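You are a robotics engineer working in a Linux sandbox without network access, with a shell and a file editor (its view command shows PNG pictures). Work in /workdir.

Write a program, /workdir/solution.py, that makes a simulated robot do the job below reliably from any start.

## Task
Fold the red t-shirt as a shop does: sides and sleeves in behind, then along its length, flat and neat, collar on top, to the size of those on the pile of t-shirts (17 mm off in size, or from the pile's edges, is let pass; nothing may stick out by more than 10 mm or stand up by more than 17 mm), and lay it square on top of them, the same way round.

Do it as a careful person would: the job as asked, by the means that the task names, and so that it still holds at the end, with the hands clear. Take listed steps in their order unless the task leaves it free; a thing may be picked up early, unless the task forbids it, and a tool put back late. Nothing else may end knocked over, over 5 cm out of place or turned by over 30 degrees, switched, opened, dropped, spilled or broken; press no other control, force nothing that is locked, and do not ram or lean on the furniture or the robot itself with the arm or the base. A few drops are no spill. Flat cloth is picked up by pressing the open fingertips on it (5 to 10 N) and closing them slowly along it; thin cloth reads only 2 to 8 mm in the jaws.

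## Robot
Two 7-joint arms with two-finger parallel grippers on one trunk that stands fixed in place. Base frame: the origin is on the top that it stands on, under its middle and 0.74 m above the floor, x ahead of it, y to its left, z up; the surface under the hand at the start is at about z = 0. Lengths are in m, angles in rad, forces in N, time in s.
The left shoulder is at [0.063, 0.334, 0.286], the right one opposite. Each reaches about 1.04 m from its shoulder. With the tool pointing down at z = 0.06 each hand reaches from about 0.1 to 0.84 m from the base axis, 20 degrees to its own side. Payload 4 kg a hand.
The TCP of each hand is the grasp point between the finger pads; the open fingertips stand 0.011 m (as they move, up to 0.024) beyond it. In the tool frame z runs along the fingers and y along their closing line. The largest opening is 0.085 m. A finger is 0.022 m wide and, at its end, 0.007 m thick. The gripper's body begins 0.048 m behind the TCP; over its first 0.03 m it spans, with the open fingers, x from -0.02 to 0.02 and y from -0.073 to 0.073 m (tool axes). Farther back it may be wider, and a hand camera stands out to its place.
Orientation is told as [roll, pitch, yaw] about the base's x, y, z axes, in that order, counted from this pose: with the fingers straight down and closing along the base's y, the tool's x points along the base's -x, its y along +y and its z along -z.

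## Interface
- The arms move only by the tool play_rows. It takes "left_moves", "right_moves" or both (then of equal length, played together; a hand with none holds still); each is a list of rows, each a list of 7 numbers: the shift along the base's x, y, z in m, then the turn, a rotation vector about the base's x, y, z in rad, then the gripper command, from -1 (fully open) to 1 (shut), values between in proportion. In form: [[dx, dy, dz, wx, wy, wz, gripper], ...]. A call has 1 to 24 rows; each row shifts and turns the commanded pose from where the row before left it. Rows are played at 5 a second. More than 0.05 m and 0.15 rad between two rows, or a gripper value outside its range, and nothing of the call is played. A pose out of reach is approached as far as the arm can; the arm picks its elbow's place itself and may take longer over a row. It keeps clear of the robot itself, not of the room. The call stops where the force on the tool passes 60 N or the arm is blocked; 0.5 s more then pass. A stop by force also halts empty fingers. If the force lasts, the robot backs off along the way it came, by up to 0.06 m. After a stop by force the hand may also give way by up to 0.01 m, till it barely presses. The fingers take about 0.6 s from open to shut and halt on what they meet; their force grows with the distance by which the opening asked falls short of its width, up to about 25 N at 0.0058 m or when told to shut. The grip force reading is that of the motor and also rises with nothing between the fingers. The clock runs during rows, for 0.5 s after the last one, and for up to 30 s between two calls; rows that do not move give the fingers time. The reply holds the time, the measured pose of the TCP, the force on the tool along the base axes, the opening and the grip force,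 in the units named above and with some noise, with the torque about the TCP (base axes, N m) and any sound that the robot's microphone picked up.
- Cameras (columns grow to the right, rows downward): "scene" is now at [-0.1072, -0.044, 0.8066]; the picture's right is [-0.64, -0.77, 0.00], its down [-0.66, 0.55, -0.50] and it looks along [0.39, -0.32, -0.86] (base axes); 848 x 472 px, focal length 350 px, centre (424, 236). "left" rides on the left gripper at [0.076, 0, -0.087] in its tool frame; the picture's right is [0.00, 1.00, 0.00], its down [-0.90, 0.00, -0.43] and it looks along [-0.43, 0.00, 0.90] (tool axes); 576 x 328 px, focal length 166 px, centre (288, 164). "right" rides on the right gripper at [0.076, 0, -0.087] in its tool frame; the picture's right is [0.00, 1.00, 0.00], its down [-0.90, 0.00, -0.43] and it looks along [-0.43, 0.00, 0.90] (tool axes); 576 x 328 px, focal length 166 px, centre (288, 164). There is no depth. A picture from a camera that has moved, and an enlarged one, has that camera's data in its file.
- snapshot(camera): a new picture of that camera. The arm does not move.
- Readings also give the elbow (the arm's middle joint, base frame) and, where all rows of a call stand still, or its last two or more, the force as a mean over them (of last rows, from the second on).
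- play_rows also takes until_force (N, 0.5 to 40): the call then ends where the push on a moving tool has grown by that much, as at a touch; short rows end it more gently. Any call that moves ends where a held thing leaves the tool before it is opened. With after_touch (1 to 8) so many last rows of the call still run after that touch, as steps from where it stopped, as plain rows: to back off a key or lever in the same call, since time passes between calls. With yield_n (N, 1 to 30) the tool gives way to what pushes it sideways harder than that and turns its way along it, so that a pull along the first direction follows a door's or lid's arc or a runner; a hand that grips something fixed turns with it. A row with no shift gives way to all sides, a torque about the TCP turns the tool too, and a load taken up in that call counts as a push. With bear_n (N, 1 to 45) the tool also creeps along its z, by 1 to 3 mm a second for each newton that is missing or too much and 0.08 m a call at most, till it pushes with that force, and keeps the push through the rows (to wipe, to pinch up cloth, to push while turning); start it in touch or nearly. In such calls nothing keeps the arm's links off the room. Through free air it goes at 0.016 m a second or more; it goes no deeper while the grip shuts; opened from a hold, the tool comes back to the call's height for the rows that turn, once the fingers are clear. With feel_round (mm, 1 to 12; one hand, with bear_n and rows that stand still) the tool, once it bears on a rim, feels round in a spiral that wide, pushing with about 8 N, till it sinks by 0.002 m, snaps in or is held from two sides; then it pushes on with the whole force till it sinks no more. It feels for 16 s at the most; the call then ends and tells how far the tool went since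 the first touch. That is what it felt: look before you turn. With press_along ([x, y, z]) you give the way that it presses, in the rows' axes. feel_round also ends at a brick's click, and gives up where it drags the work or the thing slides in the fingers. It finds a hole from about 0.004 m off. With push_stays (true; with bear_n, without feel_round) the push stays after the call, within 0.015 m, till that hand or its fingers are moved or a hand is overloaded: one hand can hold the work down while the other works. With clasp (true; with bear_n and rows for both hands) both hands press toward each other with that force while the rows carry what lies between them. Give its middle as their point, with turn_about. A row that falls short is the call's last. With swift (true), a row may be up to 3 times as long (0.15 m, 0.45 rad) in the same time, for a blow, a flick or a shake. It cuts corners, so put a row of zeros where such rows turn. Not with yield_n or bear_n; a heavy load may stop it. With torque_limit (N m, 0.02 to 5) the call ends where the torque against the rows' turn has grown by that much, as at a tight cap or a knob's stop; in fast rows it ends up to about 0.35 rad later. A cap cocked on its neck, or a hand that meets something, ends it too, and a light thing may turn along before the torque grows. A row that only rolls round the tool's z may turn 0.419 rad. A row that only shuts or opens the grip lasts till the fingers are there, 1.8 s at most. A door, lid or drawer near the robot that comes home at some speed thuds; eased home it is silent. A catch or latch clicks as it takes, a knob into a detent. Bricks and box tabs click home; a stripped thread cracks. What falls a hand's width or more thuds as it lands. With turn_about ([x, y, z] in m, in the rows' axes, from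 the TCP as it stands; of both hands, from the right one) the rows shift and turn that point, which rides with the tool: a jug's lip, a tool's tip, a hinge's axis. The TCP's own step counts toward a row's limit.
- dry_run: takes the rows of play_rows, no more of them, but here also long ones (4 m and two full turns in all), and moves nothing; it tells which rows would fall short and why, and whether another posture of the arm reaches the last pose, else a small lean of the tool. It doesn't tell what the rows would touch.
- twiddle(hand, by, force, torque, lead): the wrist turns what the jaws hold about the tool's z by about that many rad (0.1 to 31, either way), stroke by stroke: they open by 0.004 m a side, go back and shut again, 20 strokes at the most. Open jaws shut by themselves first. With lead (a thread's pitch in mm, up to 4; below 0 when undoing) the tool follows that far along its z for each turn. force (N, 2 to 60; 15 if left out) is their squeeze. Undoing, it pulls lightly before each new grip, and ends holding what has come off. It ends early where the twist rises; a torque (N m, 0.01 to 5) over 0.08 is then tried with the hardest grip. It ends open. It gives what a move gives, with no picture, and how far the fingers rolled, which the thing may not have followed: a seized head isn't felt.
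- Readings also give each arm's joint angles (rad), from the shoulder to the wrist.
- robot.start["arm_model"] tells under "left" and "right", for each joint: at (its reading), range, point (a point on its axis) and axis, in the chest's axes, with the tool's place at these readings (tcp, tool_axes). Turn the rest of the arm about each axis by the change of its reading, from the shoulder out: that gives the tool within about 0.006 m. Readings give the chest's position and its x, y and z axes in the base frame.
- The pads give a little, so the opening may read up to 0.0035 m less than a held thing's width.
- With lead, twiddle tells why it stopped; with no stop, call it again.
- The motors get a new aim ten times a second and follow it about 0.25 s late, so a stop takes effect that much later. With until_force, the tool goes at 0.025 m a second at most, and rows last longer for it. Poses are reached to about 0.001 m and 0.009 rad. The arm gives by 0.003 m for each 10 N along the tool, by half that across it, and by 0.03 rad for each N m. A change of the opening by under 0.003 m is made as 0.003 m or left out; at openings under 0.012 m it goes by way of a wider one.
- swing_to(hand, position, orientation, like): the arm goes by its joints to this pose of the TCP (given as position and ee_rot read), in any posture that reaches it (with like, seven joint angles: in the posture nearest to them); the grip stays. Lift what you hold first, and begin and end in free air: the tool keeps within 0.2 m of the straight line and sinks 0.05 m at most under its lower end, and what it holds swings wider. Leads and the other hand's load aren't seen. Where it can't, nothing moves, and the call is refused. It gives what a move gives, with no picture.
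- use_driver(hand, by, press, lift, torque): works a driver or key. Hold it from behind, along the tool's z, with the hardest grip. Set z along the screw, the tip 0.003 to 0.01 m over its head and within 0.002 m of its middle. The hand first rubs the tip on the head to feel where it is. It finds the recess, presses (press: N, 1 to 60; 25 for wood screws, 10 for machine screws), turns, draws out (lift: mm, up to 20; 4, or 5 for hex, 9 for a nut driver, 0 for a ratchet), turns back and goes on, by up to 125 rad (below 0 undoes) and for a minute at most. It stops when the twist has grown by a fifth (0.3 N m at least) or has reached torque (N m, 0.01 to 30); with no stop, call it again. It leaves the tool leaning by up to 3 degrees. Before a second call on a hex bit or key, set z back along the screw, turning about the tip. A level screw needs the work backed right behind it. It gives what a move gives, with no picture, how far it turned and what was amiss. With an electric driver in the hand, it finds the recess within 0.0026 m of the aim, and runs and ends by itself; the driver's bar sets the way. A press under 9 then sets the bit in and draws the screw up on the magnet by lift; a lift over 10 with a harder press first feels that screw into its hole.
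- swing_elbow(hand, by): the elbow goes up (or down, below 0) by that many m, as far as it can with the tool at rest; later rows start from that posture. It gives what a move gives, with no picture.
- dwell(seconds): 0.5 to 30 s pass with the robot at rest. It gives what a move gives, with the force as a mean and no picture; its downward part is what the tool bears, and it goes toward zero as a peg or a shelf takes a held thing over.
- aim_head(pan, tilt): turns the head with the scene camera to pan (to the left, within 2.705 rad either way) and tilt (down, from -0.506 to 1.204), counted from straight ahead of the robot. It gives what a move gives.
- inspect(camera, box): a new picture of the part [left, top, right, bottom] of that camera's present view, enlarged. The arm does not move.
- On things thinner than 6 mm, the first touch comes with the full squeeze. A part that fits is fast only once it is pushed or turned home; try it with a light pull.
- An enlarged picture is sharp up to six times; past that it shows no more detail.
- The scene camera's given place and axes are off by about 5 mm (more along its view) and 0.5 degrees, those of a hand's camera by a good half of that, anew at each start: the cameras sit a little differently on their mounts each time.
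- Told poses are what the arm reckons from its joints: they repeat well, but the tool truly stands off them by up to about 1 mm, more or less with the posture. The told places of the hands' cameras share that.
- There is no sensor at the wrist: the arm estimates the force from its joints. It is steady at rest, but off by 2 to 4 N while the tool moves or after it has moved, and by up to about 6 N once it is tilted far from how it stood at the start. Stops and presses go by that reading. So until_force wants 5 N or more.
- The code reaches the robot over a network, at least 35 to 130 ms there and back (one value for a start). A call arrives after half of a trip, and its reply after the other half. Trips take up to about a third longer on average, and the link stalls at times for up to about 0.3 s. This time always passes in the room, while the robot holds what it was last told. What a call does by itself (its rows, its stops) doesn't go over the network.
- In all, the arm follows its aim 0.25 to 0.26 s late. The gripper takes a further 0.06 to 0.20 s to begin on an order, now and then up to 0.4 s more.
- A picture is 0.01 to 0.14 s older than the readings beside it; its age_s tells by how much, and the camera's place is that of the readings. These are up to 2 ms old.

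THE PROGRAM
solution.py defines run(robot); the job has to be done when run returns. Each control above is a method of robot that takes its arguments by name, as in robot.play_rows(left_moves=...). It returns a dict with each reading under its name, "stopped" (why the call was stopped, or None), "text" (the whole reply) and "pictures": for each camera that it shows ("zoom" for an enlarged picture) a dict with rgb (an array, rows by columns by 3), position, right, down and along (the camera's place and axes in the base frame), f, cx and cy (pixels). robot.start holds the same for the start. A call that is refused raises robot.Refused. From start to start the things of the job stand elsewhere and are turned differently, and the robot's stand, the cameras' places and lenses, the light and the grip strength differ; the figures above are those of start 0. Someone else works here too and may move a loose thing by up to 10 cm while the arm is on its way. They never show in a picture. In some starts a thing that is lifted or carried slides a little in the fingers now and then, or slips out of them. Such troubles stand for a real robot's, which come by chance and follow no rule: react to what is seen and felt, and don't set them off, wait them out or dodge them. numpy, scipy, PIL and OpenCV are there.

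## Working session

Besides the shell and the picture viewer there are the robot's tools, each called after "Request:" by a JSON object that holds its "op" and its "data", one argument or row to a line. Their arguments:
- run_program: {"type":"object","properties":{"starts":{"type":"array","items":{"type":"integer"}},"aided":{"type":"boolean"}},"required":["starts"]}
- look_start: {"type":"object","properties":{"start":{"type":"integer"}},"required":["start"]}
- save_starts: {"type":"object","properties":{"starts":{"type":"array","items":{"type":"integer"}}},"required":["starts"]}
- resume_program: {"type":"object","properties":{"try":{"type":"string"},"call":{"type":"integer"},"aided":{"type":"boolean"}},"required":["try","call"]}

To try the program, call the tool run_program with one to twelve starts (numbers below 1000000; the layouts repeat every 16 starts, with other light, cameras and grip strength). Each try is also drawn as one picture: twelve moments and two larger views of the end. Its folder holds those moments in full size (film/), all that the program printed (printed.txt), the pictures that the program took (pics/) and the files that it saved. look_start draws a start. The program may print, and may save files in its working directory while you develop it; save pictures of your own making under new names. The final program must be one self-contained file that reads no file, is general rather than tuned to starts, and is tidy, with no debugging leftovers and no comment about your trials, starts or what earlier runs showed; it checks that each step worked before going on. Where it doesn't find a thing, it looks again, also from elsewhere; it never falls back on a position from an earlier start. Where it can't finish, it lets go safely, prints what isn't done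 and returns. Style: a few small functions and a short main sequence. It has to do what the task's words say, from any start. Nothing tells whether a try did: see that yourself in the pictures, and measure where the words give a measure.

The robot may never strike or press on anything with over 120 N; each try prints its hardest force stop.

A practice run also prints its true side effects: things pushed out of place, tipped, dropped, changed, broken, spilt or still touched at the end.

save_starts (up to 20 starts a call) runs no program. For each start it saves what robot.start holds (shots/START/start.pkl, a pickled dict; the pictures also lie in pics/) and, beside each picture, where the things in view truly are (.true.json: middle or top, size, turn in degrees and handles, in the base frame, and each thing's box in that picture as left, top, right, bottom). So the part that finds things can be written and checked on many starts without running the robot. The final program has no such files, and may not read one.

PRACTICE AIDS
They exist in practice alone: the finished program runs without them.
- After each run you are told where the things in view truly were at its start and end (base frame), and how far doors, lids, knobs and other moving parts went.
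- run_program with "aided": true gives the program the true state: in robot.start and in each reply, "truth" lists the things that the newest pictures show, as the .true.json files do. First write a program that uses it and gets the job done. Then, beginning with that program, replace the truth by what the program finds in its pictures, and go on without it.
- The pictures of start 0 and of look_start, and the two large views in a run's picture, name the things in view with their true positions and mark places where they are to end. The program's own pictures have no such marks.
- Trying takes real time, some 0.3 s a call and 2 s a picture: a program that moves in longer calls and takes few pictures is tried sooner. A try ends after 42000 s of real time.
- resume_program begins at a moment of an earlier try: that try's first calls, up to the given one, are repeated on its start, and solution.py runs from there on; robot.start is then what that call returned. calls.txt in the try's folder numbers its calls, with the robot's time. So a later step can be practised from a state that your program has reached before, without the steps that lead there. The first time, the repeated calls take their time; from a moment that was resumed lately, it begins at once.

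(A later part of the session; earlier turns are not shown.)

Request:
{"op": "run_program", "data": {
  "starts": [0,1,2,3,4,5,6,7,9,10,11,13],
  "aided": true
}}

```text
start 0: the program ran to its end; ended at 108 s after 48 calls; force stops 0; side effects: none; picture: runs/014_start0/film.png
truly, at the start (base frame, m): red t-shirt middle [0.347, -0.293, 0.002], its own corners (two of the hem, then the upper outer ends) [[0.567, -0.474, 0.002], [0.589, -0.142, 0.002], [0.249, -0.033, 0.003], [0.216, -0.537, 0.003]], the middle of its top edge [0.144, -0.279, 0.002], 100% lying open; folded blue t-shirt middle [0.461, 0.163, 0.031], turned 63.0 degrees; folded green t-shirt middle [0.452, 0.159, 0.01], turned 60.0 degrees
truly, at the end (base frame, m): red t-shirt middle [0.507, 0.154, 0.06], its own corners (two of the hem, then the upper outer ends) [[0.56, 0.215, 0.046], [0.449, 0.234, 0.048], [0.484, 0.154, 0.043], [0.479, 0.024, 0.001]], the middle of its top edge [0.399, 0.187, 0.043], 29% lying open; label feeder middle [0.389, 0.63, 0.038], turned 90.0 degrees; folded blue t-shirt middle [0.461, 0.163, 0.031], turned 63.0 degrees; folded green t-shirt middle [0.452, 0.159, 0.01], turned 60.0 degrees; lavender soap middle [0.407, 0.754, 0.013], turned 87.0 degrees; green tea box middle [0.49, 0.754, 0.022], turned 93.0 degrees; fudge box middle [0.325, 0.754, 0.016], turned 86.0 degrees

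start 1: the program ran to its end; ended at 89 s after 31 calls; force stops 0; side effects: none; picture: runs/014_start1/film.png
truly, at the start (base frame, m): red t-shirt middle [0.339, -0.294, 0.002], its own corners (two of the hem, then the upper outer ends) [[0.578, -0.449, 0.002], [0.562, -0.117, 0.002], [0.212, -0.048, 0.003], [0.238, -0.552, 0.002]], the middle of its top edge [0.136, -0.304, 0.002], 100% lying open; folded blue t-shirt middle [0.414, 0.156, 0.031], turned 83.0 degrees; folded green t-shirt middle [0.404, 0.16, 0.01], turned 80.0 degrees
truly, at the end (base frame, m): red t-shirt middle [0.414, -0.14, 0.012], its own corners (two of the hem, then the upper outer ends) [[0.32, -0.196, 0.005], [0.321, -0.101, 0.009], [0.373, -0.136, 0.006], [0.376, -0.107, 0.012]], the middle of its top edge [0.296, -0.152, 0.002], 29% lying open; folded green t-shirt middle [0.404, 0.16, 0.01], turned 80.0 degrees; folded blue t-shirt middle [0.414, 0.156, 0.031], turned 83.0 degrees; succulent middle [-0.035, 0.21, 0.053], turned -70.0 degrees
EXC a move fell short

start 2: the program ran to its end; ended at 117 s after 49 calls; force stops 0; side effects: none; picture: runs/014_start2/film.png
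truly, at the start (base frame, m): red t-shirt middle [0.345, -0.289, 0.002], its own corners (two of the hem, then the upper outer ends) [[0.589, -0.435, 0.002], [0.562, -0.103, 0.002], [0.21, -0.047, 0.003], [0.252, -0.55, 0.003]], the middle of its top edge [0.143, -0.306, 0.002], 100% lying open; folded blue t-shirt middle [0.335, 0.178, 0.031], turned 119.0 degrees; folded green t-shirt middle [0.329, 0.174, 0.01], turned 117.0 degrees
truly, at the end (base frame, m): red t-shirt middle [0.344, 0.189, 0.056], its own corners (two of the hem, then the upper outer ends) [[0.285, 0.075, 0.059], [0.241, 0.179, 0.043], [0.318, 0.135, 0.059], [0.281, 0.219, 0.069]], the middle of its top edge [0.261, 0.127, 0.043], 27% lying open; label feeder middle [0.389, 0.63, 0.038], turned 90.0 degrees; folded blue t-shirt middle [0.335, 0.178, 0.031], turned 119.0 degrees; folded green t-shirt middle [0.329, 0.174, 0.01], turned 117.0 degrees; green tea box middle [0.49, 0.754, 0.022], turned 93.0 degrees

start 3: the program ran to its end; ended at 113 s after 48 calls; force stops 0; side effects: none; picture: runs/014_start3/film.png
truly, at the start (base frame, m): red t-shirt middle [0.351, -0.307, 0.002], its own corners (two of the hem, then the upper outer ends) [[0.569, -0.49, 0.002], [0.594, -0.158, 0.002], [0.256, -0.046, 0.003], [0.217, -0.549, 0.003]], the middle of its top edge [0.149, -0.291, 0.002], 100% lying open; folded blue t-shirt middle [0.486, 0.166, 0.031], turned 99.0 degrees; folded green t-shirt middle [0.475, 0.155, 0.01], turned 96.0 degrees
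truly, at the end (base frame, m): red t-shirt middle [0.547, 0.14, 0.043], its own corners (two of the hem, then the upper outer ends) [[0.614, -0.019, 0.018], [0.506, 0.05, 0.017], [0.538, 0.194, 0.045], [0.546, 0.131, 0.05]], the middle of its top edge [0.401, 0.157, 0.043], 38% lying open; label feeder middle [0.389, 0.63, 0.038], turned 90.0 degrees; folded blue t-shirt middle [0.486, 0.166, 0.031], turned 99.0 degrees; lavender soap middle [0.407, 0.754, 0.013], turned 87.0 degrees; folded green t-shirt middle [0.475, 0.155, 0.01], turned 96.0 degrees; green tea box middle [0.49, 0.754, 0.022], turned 93.0 degrees; fudge box middle [0.325, 0.754, 0.016], turned 86.0 degrees

start 4: the program ran to its end; ended at 115 s after 48 calls; force stops 0; side effects: none; picture: runs/014_start4/film.png
truly, at the start (base frame, m): red t-shirt middle [0.345, -0.322, 0.002], its own corners (two of the hem, then the upper outer ends) [[0.545, -0.525, 0.002], [0.601, -0.197, 0.002], [0.274, -0.054, 0.003], [0.189, -0.551, 0.003]], the middle of its top edge [0.145, -0.288, 0.002], 100% lying open; folded blue t-shirt middle [0.427, 0.151, 0.031], turned 105.0 degrees; folded green t-shirt middle [0.417, 0.138, 0.01], turned 102.0 degrees
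truly, at the end (base frame, m): red t-shirt middle [0.469, 0.094, 0.042], its own corners (two of the hem, then the upper outer ends) [[0.399, 0.09, 0.062], [0.391, 0.174, 0.052], [0.49, 0.03, 0.01], [0.545, 0.04, 0.01]], the middle of its top edge [0.512, -0.019, 0.002], 32% lying open; label feeder middle [0.389, 0.63, 0.038], turned 90.0 degrees; folded blue t-shirt middle [0.427, 0.151, 0.031], turned 105.0 degrees; fudge box middle [0.325, 0.754, 0.016], turned 86.0 degrees; folded green t-shirt middle [0.417, 0.138, 0.01], turned 102.0 degrees

start 5: the program ran to its end; ended at 117 s after 48 calls; force stops 0; side effects: none; picture: runs/014_start5/film.png
truly, at the start (base frame, m): red t-shirt middle [0.404, -0.284, 0.002], its own corners (two of the hem, then the upper outer ends) [[0.606, -0.485, 0.002], [0.659, -0.156, 0.002], [0.331, -0.017, 0.003], [0.251, -0.515, 0.003]], the middle of its top edge [0.204, -0.252, 0.002], 100% lying open; folded blue t-shirt middle [0.491, 0.138, 0.031], turned 109.0 degrees; folded green t-shirt middle [0.482, 0.128, 0.01], turned 107.0 degrees; white wash basket middle [0.12, -0.73, 0.033], turned 90.0 degrees
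truly, at the end (base frame, m): red t-shirt middle [0.525, 0.075, 0.04], its own corners (two of the hem, then the upper outer ends) [[0.441, 0.061, 0.064], [0.399, 0.189, 0.059], [0.56, 0.007, 0.015], [0.563, 0.004, 0.006]], the middle of its top edge [0.568, -0.053, 0.002], 36% lying open; label feeder middle [0.439, 0.63, 0.038], turned 90.0 degrees; fudge box middle [0.375, 0.754, 0.016], turned 86.0 degrees; folded blue t-shirt middle [0.491, 0.138, 0.031], turned 109.0 degrees; lavender soap middle [0.457, 0.754, 0.013], turned 87.0 degrees

start 6: the program ran to its end; ended at 115 s after 50 calls; force stops 0; side effects: none; picture: runs/014_start6/film.png
truly, at the start (base frame, m): red t-shirt middle [0.335, -0.296, 0.002], its own corners (two of the hem, then the upper outer ends) [[0.578, -0.444, 0.002], [0.553, -0.112, 0.002], [0.202, -0.053, 0.003], [0.239, -0.556, 0.003]], the middle of its top edge [0.133, -0.311, 0.002], 100% lying open; folded blue t-shirt middle [0.368, 0.201, 0.031], turned 120.0 degrees; folded green t-shirt middle [0.362, 0.196, 0.01], turned 118.0 degrees
truly, at the end (base frame, m): red t-shirt middle [0.417, 0.22, 0.051], its own corners (two of the hem, then the upper outer ends) [[0.368, 0.147, 0.061], [0.308, 0.219, 0.049], [0.386, 0.2, 0.046], [0.376, 0.218, 0.056]], the middle of its top edge [0.332, 0.17, 0.045], 27% lying open; label feeder middle [0.389, 0.63, 0.038], turned 90.0 degrees; folded blue t-shirt middle [0.368, 0.201, 0.031], turned 120.0 degrees; folded green t-shirt middle [0.362, 0.196, 0.01], turned 118.0 degrees

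start 7: the program ran to its end; ended at 114 s after 49 calls; force stops 0; side effects: none; picture: runs/014_start7/film.png
truly, at the start (base frame, m): red t-shirt middle [0.342, -0.296, 0.002], its own corners (two of the hem, then the upper outer ends) [[0.592, -0.433, 0.002], [0.552, -0.103, 0.002], [0.198, -0.059, 0.003], [0.258, -0.56, 0.002]], the middle of its top edge [0.141, -0.32, 0.002], 100% lying open; folded blue t-shirt middle [0.385, 0.173, 0.031], turned 92.0 degrees; folded green t-shirt middle [0.375, 0.168, 0.01], turned 90.0 degrees
truly, at the end (base frame, m): red t-shirt middle [0.391, 0.169, 0.058], its own corners (two of the hem, then the upper outer ends) [[0.327, 0.131, 0.081], [0.339, 0.228, 0.067], [0.357, 0.158, 0.047], [0.377, 0.214, 0.054]], the middle of its top edge [0.318, 0.163, 0.064], 22% lying open; label feeder middle [0.389, 0.63, 0.038], turned 90.0 degrees; folded blue t-shirt middle [0.385, 0.173, 0.031], turned 92.0 degrees; folded green t-shirt middle [0.375, 0.168, 0.01], turned 90.0 degrees; lavender soap middle [0.407, 0.754, 0.013], turned 87.0 degrees; green tea box middle [0.49, 0.754, 0.022], turned 93.0 degrees; fudge box middle [0.325, 0.754, 0.016], turned 86.0 degrees

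start 9: the program ran to its end; ended at 123 s after 48 calls; force stops 0; side effects: none; picture: runs/014_start9/film.png
truly, at the start (base frame, m): red t-shirt middle [0.368, -0.26, 0.002], its own corners (two of the hem, then the upper outer ends) [[0.588, -0.441, 0.002], [0.61, -0.109, 0.002], [0.27, 0.0, 0.003], [0.237, -0.504, 0.003]], the middle of its top edge [0.165, -0.246, 0.002], 100% lying open; folded blue t-shirt middle [0.341, 0.177, 0.031], turned 123.0 degrees; folded green t-shirt middle [0.336, 0.172, 0.01], turned 120.0 degrees
truly, at the end (base frame, m): red t-shirt middle [0.367, 0.195, 0.052], its own corners (two of the hem, then the upper outer ends) [[0.399, 0.173, 0.043], [0.258, 0.186, 0.05], [0.32, 0.201, 0.042], [0.434, 0.132, 0.048]], the middle of its top edge [0.277, 0.127, 0.043], 32% lying open; label feeder middle [0.389, 0.63, 0.038], turned 90.0 degrees; folded blue t-shirt middle [0.341, 0.177, 0.031], turned 123.0 degrees; folded green t-shirt middle [0.336, 0.172, 0.01], turned 120.0 degrees; green tea box middle [0.49, 0.754, 0.022], turned 93.0 degrees

start 10: the program ran to its end; ended at 114 s after 43 calls; force stops 0; side effects: none; picture: runs/014_start10/film.png
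truly, at the start (base frame, m): red t-shirt middle [0.365, -0.29, 0.002], its own corners (two of the hem, then the upper outer ends) [[0.602, -0.449, 0.002], [0.59, -0.116, 0.002], [0.242, -0.042, 0.003], [0.259, -0.546, 0.003]], the middle of its top edge [0.162, -0.297, 0.002], 100% lying open; folded blue t-shirt middle [0.366, 0.137, 0.031], turned 80.0 degrees; folded green t-shirt middle [0.357, 0.14, 0.01], turned 78.0 degrees
truly, at the end (base frame, m): red t-shirt middle [0.394, 0.146, 0.061], its own corners (two of the hem, then the upper outer ends) [[0.423, 0.223, 0.046], [0.307, 0.187, 0.043], [0.383, 0.153, 0.043], [0.336, 0.175, 0.059]], the middle of its top edge [0.266, 0.128, 0.06], 26% lying open; folded blue t-shirt middle [0.366, 0.137, 0.031], turned 80.0 degrees; folded green t-shirt middle [0.356, 0.14, 0.01], turned 77.0 degrees; succulent middle [-0.035, 0.21, 0.053], turned -70.0 degrees; label feeder middle [0.389, 0.63, 0.038], turned 90.0 degrees
EXC a move fell short

start 11: the program ran to its end; ended at 128 s after 51 calls; force stops 0; side effects: none; picture: runs/014_start11/film.png
truly, at the start (base frame, m): red t-shirt middle [0.367, -0.323, 0.002], its own corners (two of the hem, then the upper outer ends) [[0.563, -0.53, 0.002], [0.625, -0.202, 0.002], [0.301, -0.054, 0.003], [0.207, -0.549, 0.003]], the middle of its top edge [0.168, -0.285, 0.002], 100% lying open; folded blue t-shirt middle [0.485, 0.136, 0.031], turned 90.0 degrees; folded green t-shirt middle [0.475, 0.134, 0.01], turned 87.0 degrees; white wash basket middle [0.07, -0.73, 0.033], turned 90.0 degrees
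truly, at the end (base frame, m): red t-shirt middle [0.544, 0.094, 0.039], its own corners (two of the hem, then the upper outer ends) [[0.587, -0.079, 0.011], [0.457, -0.013, 0.009], [0.543, 0.219, 0.001], [0.565, 0.047, 0.044]], the middle of its top edge [0.421, 0.121, 0.043], 41% lying open; label feeder middle [0.389, 0.63, 0.038], turned 90.0 degrees; lavender soap middle [0.407, 0.754, 0.013], turned 87.0 degrees; folded blue t-shirt middle [0.485, 0.136, 0.031], turned 90.0 degrees; green tea box middle [0.49, 0.754, 0.022], turned 93.0 degrees; fudge box middle [0.325, 0.754, 0.016], turned 86.0 degrees

start 13: the program ran to its end; ended at 118 s after 49 calls; force stops 0; side effects: none; picture: runs/014_start13/film.png
truly, at the start (base frame, m): red t-shirt middle [0.348, -0.299, 0.002], its own corners (two of the hem, then the upper outer ends) [[0.589, -0.451, 0.002], [0.568, -0.119, 0.002], [0.218, -0.055, 0.003], [0.249, -0.558, 0.003]], the middle of its top edge [0.145, -0.312, 0.002], 100% lying open; folded blue t-shirt middle [0.344, 0.191, 0.031], turned 91.0 degrees; folded green t-shirt middle [0.334, 0.187, 0.01], turned 89.0 degrees
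truly, at the end (base frame, m): red t-shirt middle [0.399, 0.118, 0.036], its own corners (two of the hem, then the upper outer ends) [[0.297, 0.128, 0.065], [0.331, 0.304, 0.057], [0.447, 0.037, 0.012], [0.478, 0.057, 0.005]], the middle of its top edge [0.45, -0.016, 0.004], 40% lying open; label feeder middle [0.389, 0.63, 0.038], turned 90.0 degrees; folded blue t-shirt middle [0.344, 0.191, 0.031], turned 91.0 degrees; folded green t-shirt middle [0.334, 0.187, 0.01], turned 89.0 degrees; lavender soap middle [0.407, 0.754, 0.013], turned 87.0 degrees; green tea box middle [0.49, 0.754, 0.022], turned 93.0 degrees; fudge box middle [0.325, 0.754, 0.016], turned 86.0 degrees
```

```bash
cd /workdir && cat dev/core.py
```

```text
"""Fold the red t-shirt and lay it on the pile."""
from types import SimpleNamespace

import cv2
import numpy as np
from scipy.spatial.transform import Rotation

HANDS = ("left", "right")
TIP = 0.024            # shut fingertips beyond the TCP
WRIST = 0.334          # wrist joint behind the fingertips
REACH = (0.255, 0.722)  # usable distance from shoulder to wrist
OPEN = 0.085
CELL = 0.002           # cell size of the views from above

P = dict(gap=0.04, force=10, steps=4, wait=5, timed=0, inA=0.04, low=0.03, extraA=0.035, dragB=0.015, slackB=0.0, endz=0.012,
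         inset=0.03, dW=0.006, tH=0.0, tS=0.0, dL=0.014, gapC=0.04, stop=9, dir=1, drag=0.01, land="ribbon", along="s", on=0.012, roll=0, gapT=0.045, spread=0)


class Failed(Exception):
    pass


def axes(angle):
    """Unit vectors along a heading and to its left."""
    c, s = np.cos(angle), np.sin(angle)
    return np.array([c, s]), np.array([-s, c])


# ---------------------------------------------------------------- moving

def pose(xy, z, yaw, gap, roll=0.0, pitch=0.0):
    """Fingertip place, yaw, roll across the closing line, pitch about it, and the opening."""
    return np.array([xy[0], xy[1], z, yaw, roll, pitch, gap])


def tcp_of(p):
    turn = Rotation.from_euler("ZXY", p[3:6])
    return p[:3] + turn.apply([0, 0, TIP]), turn


def grip_command(gap):
    return float(np.clip(1 - 2 * gap / OPEN, -1, 1))


class Arms:
    def __init__(self, robot):
        self.robot = robot
        self.reply = robot.start
        self.yaw = {h: robot.start[h + "_ee_rot"][2] for h in HANDS}
        self.gap = {h: robot.start[h + "_finger_gap"] for h in HANDS}
        self.shoulder = {"left": np.array([0.06, 0.33, 0.286]), "right": np.array([0.06, -0.33, 0.286])}

    def at(self, hand):
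        turn = Rotation.from_euler("xyz", self.reply[hand + "_ee_rot"])
        tip = np.array(self.reply[hand + "_position"]) - turn.apply([0, 0, TIP])
        yaw, roll, pitch = turn.as_euler("ZXY")
        yaw += 2 * np.pi * round((self.yaw[hand] - yaw) / (2 * np.pi))
        return pose(tip, tip[2], yaw, self.gap[hand], roll, pitch)

    def leaned(self, hand, p, may_roll=True):
        """The pose nearest to p, at the same fingertip place, that the arm reaches."""
        steps = np.arange(-0.8, 0.81, 0.02)
        roll, pitch = (g.ravel() for g in np.meshgrid(steps if may_roll else [p[4]], steps))
        turns = Rotation.from_euler("ZXY", np.c_[np.full_like(roll, p[3]), roll, pitch])
        span = np.linalg.norm(p[:3] + turns.apply([0, 0, WRIST]) - self.shoulder[hand], axis=1)
        miss = np.maximum(0, np.maximum(REACH[0] - span, span - REACH[1]))
        best = np.argmin(1000 * miss + (roll - p[4]) ** 2 + 4 * (pitch - p[5]) ** 2)
        return pose(p, p[2], p[3], p[6], roll[best], pitch[best])

    def follow(self, stations, step=0.04, turn=0.13, gently=False, **options):
        """Move through stations, each a dict of hand -> pose, the hands in step."""
        now = {h: self.at(h) for h in stations[0]}
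        track = [now]
        for goal in stations:
            count = max(max(np.linalg.norm(goal[h][:3] - now[h][:3]) / step,
                            np.linalg.norm(goal[h][3:6] - now[h][3:6]) / turn, 1) for h in now)
            for share in np.linspace(0, 1, int(np.ceil(count)) + 1)[1:]:
                track.append({h: now[h] + share * (goal[h] - now[h]) for h in now})
            now = goal
        if gently:
            padded = track[:1] * 3 + track + track[-1:] * 3
            track = [{h: sum(p[h] for p in padded[i:i + 4]) / 4 for h in now} for i in range(len(padded) - 3)]
        for first in range(0, len(track) - 1, 24):
            part = track[first:first + 25]
            rows = {h + "_moves": [row(a[h], b[h]) for a, b in zip(part, part[1:])] for h in now}
            self.reply = self.robot.play_rows(**rows, **options)
            for h in now:
                self.yaw[h], self.gap[h] = part[-1][h][3], part[-1][h][6]
            if self.reply["stopped"] or (not options and any(np.linalg.norm(self.at(h)[:3] - part[-1][h][:3]) > 0.012 for h in now)):
                raise Failed("a move fell short")

    def picture(self, camera):
        return self.robot.snapshot(camera=camera)["pictures"][camera]


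def row(a, b):
    (pa, ra), (pb, rb) = tcp_of(a), tcp_of(b)
    return [*map(float, pb - pa), *map(float, (rb * ra.inv()).as_rotvec()), grip_command(b[6])]


# ---------------------------------------------------------------- seeing

def view_from_above(picture, origin, angle, z, half):
    """The plane at height z as a square picture about origin: rows run along angle, columns to its left."""
    ticks = np.arange(-half, half + CELL / 2, CELL)
    u, n = axes(angle)
    xy = origin + ticks[:, None, None] * u + ticks[None, :, None] * n
    ray = np.dstack([xy, np.full(xy.shape[:2], z)]) - picture["position"]
    depth = np.maximum(ray @ picture["along"], 1e-6)
    col = picture["cx"] - 0.5 + picture["f"] * (ray @ picture["right"]) / depth
    line = picture["cy"] - 0.5 + picture["f"] * (ray @ picture["down"]) / depth
    rgb = cv2.remap(picture["rgb"], col.astype("f4"), line.astype("f4"), cv2.INTER_LINEAR)
    return cv2.GaussianBlur(rgb.astype("f4"), (0, 0), 0.8), ticks


def redness(rgb):
    return (rgb[..., 0] - 2 * rgb[..., 1] + rgb[..., 2]) / (rgb.max(-1) + 15) * (rgb[..., 0] > 1.2 * rgb[..., 2])


def blueness(rgb):
    return np.minimum(rgb[..., 2] - rgb[..., 0], 3 * (rgb[..., 2] - rgb[..., 1])) / (rgb.max(-1) + 15)


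def largest(mask):
    """The largest patch of a mask, with its holes filled."""
    contours = cv2.findContours(mask.astype("u1"), cv2.RETR_EXTERNAL, cv2.CHAIN_APPROX_SIMPLE)[0]
    patch = np.zeros(mask.shape, "u1")
    if contours:
        cv2.drawContours(patch, [max(contours, key=cv2.contourArea)], -1, 1, -1)
    return patch > 0


def grown(mask, cells):
    return cv2.dilate(mask.astype("u1"), cv2.getStructuringElement(cv2.MORPH_ELLIPSE, (2 * cells + 1,) * 2)) > 0


def garment(rgb, score, sure):
    """Mask of a shirt of one colour, and of the print on it."""
    value = score(rgb)
    core = largest(~grown(~grown(~grown(value <= sure, 1), 3), 2))
    if core.sum() * CELL ** 2 < 0.004:
        return None, None
    cloth = grown(core, 3) & (value > 0.3 * np.median(value[core]))
    inside = largest(~grown(~grown(cloth, 8), 9))
    star = largest(inside & ~cloth & (rgb[..., 1] > 1.2 * np.median(rgb[core, 1])))
    return largest(cloth | grown(star, 2) & inside), star


def edge_line(ticks, values):
    """Robust slope and offset of an edge."""
    keep = np.isfinite(values)
    for _ in range(3):
        fit = np.polyfit(ticks[keep], values[keep], 1)
        miss = np.abs(values - np.polyval(fit, ticks))
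        keep = miss <= max(CELL, 2 * np.nanmedian(miss))
    return fit


def extents(mask, ticks):
    """Lowest and highest coordinate of the mask in each row."""
    seen = np.where(mask.any(1), 1.0, np.nan)
    return seen * (ticks[mask.argmax(1)] - CELL / 2), seen * (ticks[::-1][mask[:, ::-1].argmax(1)] + CELL / 2)


def centre_of(mask, ticks):
    return np.array([ticks[i].mean() for i in np.nonzero(mask)])


def edge_heading(mask):
    """Heading of the mask's straight edges, but for quarter turns."""
    soft = cv2.GaussianBlur(mask.astype("f4"), (0, 0), 3)
    slope = cv2.Sobel(soft, -1, 0, 1) + 1j * cv2.Sobel(soft, -1, 1, 0)
    headings = np.radians(np.arange(-45, 45, 0.5))
    turn, weight = np.angle(slope[np.abs(slope) > 0.3]), np.abs(slope[np.abs(slope) > 0.3])
    return headings[np.argmax([weight @ np.exp(8 * np.cos(4 * (turn - h))) for h in headings])]


def measure(picture, near, z, score, sure, half, folded):
    """Outline of a shirt in its own axes: from the print, s runs away from the collar and t to the left."""
    rgb, ticks = view_from_above(picture, near, 0.0, z, half + 0.15)
    mask, star = garment(rgb, score, sure)
    if mask is None or star.sum() * CELL ** 2 < 0.0008:
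        return None
    origin = near + centre_of(star, ticks)
    bulk = centre_of(star, ticks) - centre_of(mask, ticks)
    angle = edge_heading(mask) + np.pi / 2 * np.arange(-1, 3)
    points = np.column_stack([ticks[i] for i in np.nonzero(mask)]) - centre_of(star, ticks)
    lane = lambda a: (points @ axes(a)[0])[np.abs(points @ axes(a)[1]) < 0.06].max()
    angle = max(angle, key=(lambda a: bulk @ axes(a)[0]) if folded else lane)
    for final in (False, True):
        rgb, ticks = view_from_above(picture, origin, angle, z, half)
        mask, star = garment(rgb, score, sure)
        right, left = extents(mask, ticks)
        top, bottom = extents(mask.T, ticks)
        end = np.nanmedian(bottom[np.abs(ticks) < 0.07])
        collar = np.nanmin(top[np.abs(ticks) < 0.08])
        straight = (ticks < end - 0.025) & (ticks > (collar + 0.05 if folded else 0.06))
        sides = [edge_line(ticks[straight], e[straight]) for e in (left, right)]
        if not final:
            angle += np.arctan((sides[0][0] + sides[1][0]) / 2)
    u, n = axes(angle)
    return SimpleNamespace(origin=origin, angle=angle, u=u, n=n, ticks=ticks, mask=mask, rgb=rgb, collar=collar, end=end,
                           left=left, right=right, top=top, bottom=bottom,
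                           sides=[np.polyval(f, ticks[straight].mean()) for f in sides],
                           place=lambda s, t: origin + s * u + t * n)


def see_shirt(picture, near):
    return measure(picture, near, 0.005, redness, 0.33, 0.33, False)


def see_pile(picture, near, z):
    return measure(picture, near, z, blueness, 0.15, 0.22, True)


# ---------------------------------------------------------------- the job

def look(arms, shirt, pile):
    """Put the right camera over the shirt and the left one over the pile, and measure both."""
    mid = shirt.place((shirt.collar + shirt.end) / 2, (np.nanmax(shirt.left) + np.nanmin(shirt.right)) / 2 - 0.02)
    goal = {"right": pose(mid + 0.02 * shirt.u, 0.41, shirt.angle + np.pi, OPEN),
            "left": pose(pile.origin + 0.0 * shirt.u, 0.27, shirt.angle + np.pi, OPEN)}
    arms.follow([{h: arms.leaned(h, goal[h]) for h in HANDS}], step=0.045)
    return see_shirt(arms.picture("right"), shirt.origin), see_pile(arms.picture("left"), pile.origin, 0.034)


def thickness(arms, hand):
    """What lies between the shut fingers, allowing for the give of the pads."""
    return arms.reply[hand + "_finger_gap"] + 4.5e-5 * arms.reply[hand + "_finger_force"]


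def bear(arms, hands, gaps):
    shift = lambda i: 0.0003 * (-1) ** i * P["timed"]
    rows = [[shift(i), 0, 0, 0, 0, 0, grip_command(gap)] for i, gap in enumerate(gaps)]
    arms.reply = arms.robot.play_rows(**{h + "_moves": rows for h in hands}, bear_n=P["force"], press_along=[0, 0, -1])
    for h in hands:
        arms.gap[h] = gaps[-1]


def pinch(arms, spots, gap, least=0.0034):
    """Press the open fingertips on the cloth and close them along it."""
    above = {h: arms.leaned(h, pose(p, 0.1, p[3], gap, 0, p[5])) for h, p in spots.items()}
    arms.follow([above], step=0.045)
    hands = list(spots)
    for attempt in range(4):
        arms.follow([{h: pose(spots[h], 0.006 + 0.011 * abs(np.sin(spots[h][5])) - max(0, gap - 0.04) * 0.15, spots[h][3], gap, 0, spots[h][5]) for h in hands}], step=0.03)
        bear(arms, hands, [gap] * P["wait"] + list(np.linspace(gap, 0.013, P["steps"])[1:]) + [0] * (3 if P["timed"] else 1))
        hands = [h for h in spots if thickness(arms, h) < least]
        if not hands:
            return
        arms.follow([{h: arms.at(h) + [0, 0, 0.002, 0, 0, 0, 0.02] for h in hands}, {h: arms.at(h) + [0, 0, 0.02, 0, 0, 0, gap] for h in hands}])
        gap = min(gap + 0.008, 0.08)
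    raise Failed("no grip")


def carry(arms, spots, way, step=0.025, gently=False):
    """Move both pinches by the (shift, height) pairs that way gives for each hand."""
    paths = {h: [arms.leaned(h, pose(p[:2] + shift, z + 0.011 * abs(np.sin(p[5])), p[3], 0, 0, p[5])) for shift, z in way(h)]
             for h, p in spots.items()}
    arms.follow([dict(zip(paths, pair)) for pair in zip(*paths.values())], step=step, gently=gently)


def let_go(arms, outward, gap=0.02):
    now = {h: arms.at(h) for h in HANDS}
    arms.follow([{h: p + [0, 0, 0, 0, 0, 0, gap] for h, p in now.items()},
                 {h: arms.leaned(h, p + [*(0.01 * outward), 0.06, 0, 0, 0, gap]) for h, p in now.items()}], step=0.02)


def side_spots(arms, shirt, t):
    s = {"left": shirt.end - 0.022, "right": shirt.collar + 0.055}
    return {h: arms.leaned(h, pose(shirt.place(s[h], t(h, s[h])), 0.005, shirt.angle + np.pi, 0), may_roll=False) for h in HANDS}


def widths(pile):
    width = pile.sides[0] - pile.sides[1] + P["dW"]
    return {"left": width - P["tH"], "right": width - P["tS"]}


def fold_first_side(arms, shirt, pile):
    width = widths(pile)
    spots = side_spots(arms, shirt, lambda h, s: width[h] / 2)
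    pinch(arms, spots, P["gap"])
    n = shirt.n
    hang = 0.17 - P["gap"] / 2
    far = hang + P["extraA"] - P["inA"]
    carry(arms, spots, lambda h: [(-0.3 * P["inA"] * n, 0.08), (-P["inA"] * n, hang + 0.025), (-P["inA"] * n, hang + 0.005),
                                  ((far - P["extraA"] - P["low"] + 0.005) * n, P["low"]), (far * n, P["endz"])])
    let_go(arms, n)


def fold_second_side(arms, shirt, pile):
    width = widths(pile)
    part = (shirt.ticks > shirt.collar + 0.05) & (shirt.ticks < shirt.end - 0.02)
    edge = edge_line(shirt.ticks[part], shirt.left[part])
    spots = side_spots(arms, shirt, lambda h, s: np.polyval(edge, s) - width[h])
    n = shirt.n
    pinch(arms, spots, P["gap"])

    def way(h):
        free = width[h] - P["gap"] / 2 - P["slackB"]
        hinge = width[h] - 0.01 - P["slackB"]
        arc = [((hinge - (free - 0.005) * np.cos(a)) * n, 0.005 + (free - 0.005) * np.sin(a)) for a in np.radians([25, 50, 70, 88])]
        rest = hinge - free
        return arc + [((hinge - 0.02) * n, free - 0.01), ((rest + P["low"] - P["slackB"]) * n, P["low"]), ((rest - P["dragB"]) * n, P["endz"])]
    carry(arms, spots, way)
    let_go(arms, -n)


QUARTER = {"left": 1.5 * np.pi, "right": 0.5 * np.pi}


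def cross_pinch(arms, shirt, s):
    near = np.abs(shirt.ticks - max(s, shirt.collar + 0.055)) < 0.015
    t = {"left": np.nanmedian(shirt.left[near]) - P["inset"], "right": np.nanmedian(shirt.right[near]) + P["inset"]}
    spread = max(0.1, (0.12 - t["left"] + t["right"]) / 0.2)
    right = arms.leaned("right", pose(shirt.place(s, t["right"]), 0.005, shirt.angle + QUARTER["right"], 0, 0, -spread), may_roll=False)
    left = arms.leaned("left", pose(shirt.place(s, t["left"]), 0.005, shirt.angle + QUARTER["left"], 0, 0, min(-spread, -right[5] - 0.05)), may_roll=False)
    spots = {"left": left, "right": right}
    arms.follow([{h: pose(arms.at(h), 0.27, spots[h][3], OPEN) for h in HANDS}], step=0.045)
    pinch(arms, spots, P["gapC"], 0.0045)
    return spots, (t["left"] - t["right"]) / 2


def see_packet(picture, near, angle):
    for final in (False, True):
        rgb, ticks = view_from_above(picture, near, angle, 0.012, 0.25)
        mask, _ = garment(rgb, redness, 0.33)
        if not final:
            near = near + centre_of(mask, ticks) @ np.array(axes(angle))
    u, n = axes(angle)
    right, left = extents(mask, ticks)
    top, bottom = extents(mask.T, ticks)
    at = lambda e, x: float(np.nanmedian(e[np.abs(ticks - x) < 0.007]))
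    return SimpleNamespace(origin=near, angle=angle, u=u, n=n, rgb=rgb, ticks=ticks, left=lambda s: at(left, s), right=lambda s: at(right, s),
                           top=lambda t: at(top, t), bottom=lambda t: at(bottom, t), place=lambda s, t: near + s * u + t * n)


def fold_length(arms, shirt, pile):
    length = pile.end - pile.collar
    s = shirt.collar + length + P["dL"]
    spots, half = cross_pinch(arms, shirt, s)
    hang = length - P["gapC"] / 2 - 0.005
    d = P["dir"] * shirt.u
    start = -0.06 if P["dir"] > 0 else -0.12
    way = [(0, 0.1), (start - P["drag"], hang + 0.025)]
    if P["land"] == "arc":
        way += [(start - P["drag"] + (hang + P["drag"]) * np.sin(a), 0.02 + (hang - 0.015) * np.cos(a)) for a in np.radians([0, 15, 30, 45, 60, 75, 90])]
    else:
        way += [(start - P["drag"], hang + 0.005), (start - P["drag"] + 0.035, hang - 0.015), (start + hang - 0.02, 0.04), (start + hang, 0.02)]
    carry(arms, spots, lambda h: [(x * d, z) for x, z in way[:2]], gently=True)
    carry(arms, spots, lambda h: [(x * d, z) for x, z in way[2:]], gently=True)
    let_go(arms, d)
    centre = (spots["left"][:2] + spots["right"][:2]) / 2 + (start + hang - 0.1) * d
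    arms.follow([{"left": arms.leaned("left", pose([0.4, 0.15], 0.27, spots["left"][3], OPEN)),
                  "right": arms.leaned("right", pose(centre + 0.05 * shirt.n, 0.27, spots["right"][3], OPEN))}], step=0.045)
    return see_packet(arms.picture("right"), centre, shirt.angle)


def fold_onto_pile(arms, shirt, pile):
    packet = fold_length(arms, shirt, pile)
    d, gap, top = P["dir"], P["gapT"], 0.042
    open_end, fold_end = (packet.top, packet.bottom) if d > 0 else (packet.bottom, packet.top)
    edge = {"left": packet.left(-0.065 * d), "right": packet.right(-0.065 * d)}
    side = {"left": 1, "right": -1}
    spots, held = {}, {}
    for h in HANDS:
        if P["along"] == "s":
            t = edge[h] - side[h] * 0.028
            s = open_end(t) + d * (gap / 2 + P["on"])
            spots[h] = pose(packet.place(s, t), 0, packet.angle + QUARTER[h], 0, side[h] * d * P["roll"], -0.1)
            held[h] = (abs(fold_end(t) - s) - gap / 2, t)
        else:
            t = edge[h] - side[h] * (gap / 2 + P["on"])
            s = open_end(t) + d * 0.022
            spots[h] = pose(packet.place(s, t), 0, packet.angle + np.pi, 0, side[h] * max(P["roll"], 0.03), 0)
            held[h] = (abs(fold_end(t) - s), t - side[h] * (gap / 2 - 0.008))
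    arms.follow([{h: pose(arms.at(h), 0.27, spots[h][3], gap) for h in HANDS}], step=0.045)
    arms.follow([{h: pose(p, z, p[3], gap, p[4], p[5]) for h, p in spots.items()} for z in (0.1, 0.018)], step=0.035)
    bear(arms, HANDS, [gap] * 8 + list(np.linspace(gap, 0.02, 4)[1:]) + [0])
    hang = (held["left"][0] + held["right"][0]) / 2
    pitch = {h: spots[h][5] for h in HANDS}
    roll = {h: 0 if P["along"] == "s" else spots[h][4] for h in HANDS}
    turned = {h: spots[h][3] - packet.angle for h in HANDS}
    inward = {h: held[h][1] - (spots[h][:2] - packet.origin) @ packet.n for h in HANDS}
    arms.follow([{h: arms.leaned(h, pose(p[:2] + d * x * packet.u + inward[h] * packet.n, z, p[3], 0, roll[h], pitch[h])) for h, p in spots.items()}
                 for x, z in ((0.02, 0.08), (0.08, hang + top + 0.03))], step=0.025, gently=True)
    note(arms, "hanging", pile)
    centre, mid = (pile.end + pile.collar) / 2, (edge["left"] + edge["right"]) / 2

    def over(s, z):
        return {h: arms.leaned(h, pose(pile.place(centre + s + hang - held[h][0], sum(pile.sides) / 2 + held[h][1] - mid), top + z, pile.angle + turned[h], 0, roll[h], pitch[h]))
                for h in HANDS}
    arms.follow([over(0.115, hang + 0.03)], step=0.025, turn=0.07, gently=True)
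    end = 0.1145 - hang
    arms.follow([over(0.115, hang + 0.005), over(0.08, hang - 0.02), over(end + 0.02, 0.045), over(end, 0.018)], step=0.025, gently=True)
    note(arms, "laid", pile)
    if P["spread"]:
        bear(arms, HANDS, [0] * 4 + list(np.linspace(0.02, gap, 3)))
    let_go(arms, 0 * pile.u, gap)


def note(*a):
    pass


def run(robot):
    arms = Arms(robot)
    scene = robot.start["pictures"]["scene"]
    shirt = see_shirt(scene, np.array([0.35, -0.25]))
    pile = see_pile(scene, np.array([0.35, 0.15]), 0.034)
    shirt, pile = look(arms, shirt, pile)
    for i, fold in enumerate((fold_first_side, fold_second_side, fold_onto_pile)):
        fold(arms, shirt, pile)
        if i == 2 or i + 1 >= P["stop"]:
            break
        shirt, pile = look(arms, shirt, pile)
    return arms, shirt, pile
```

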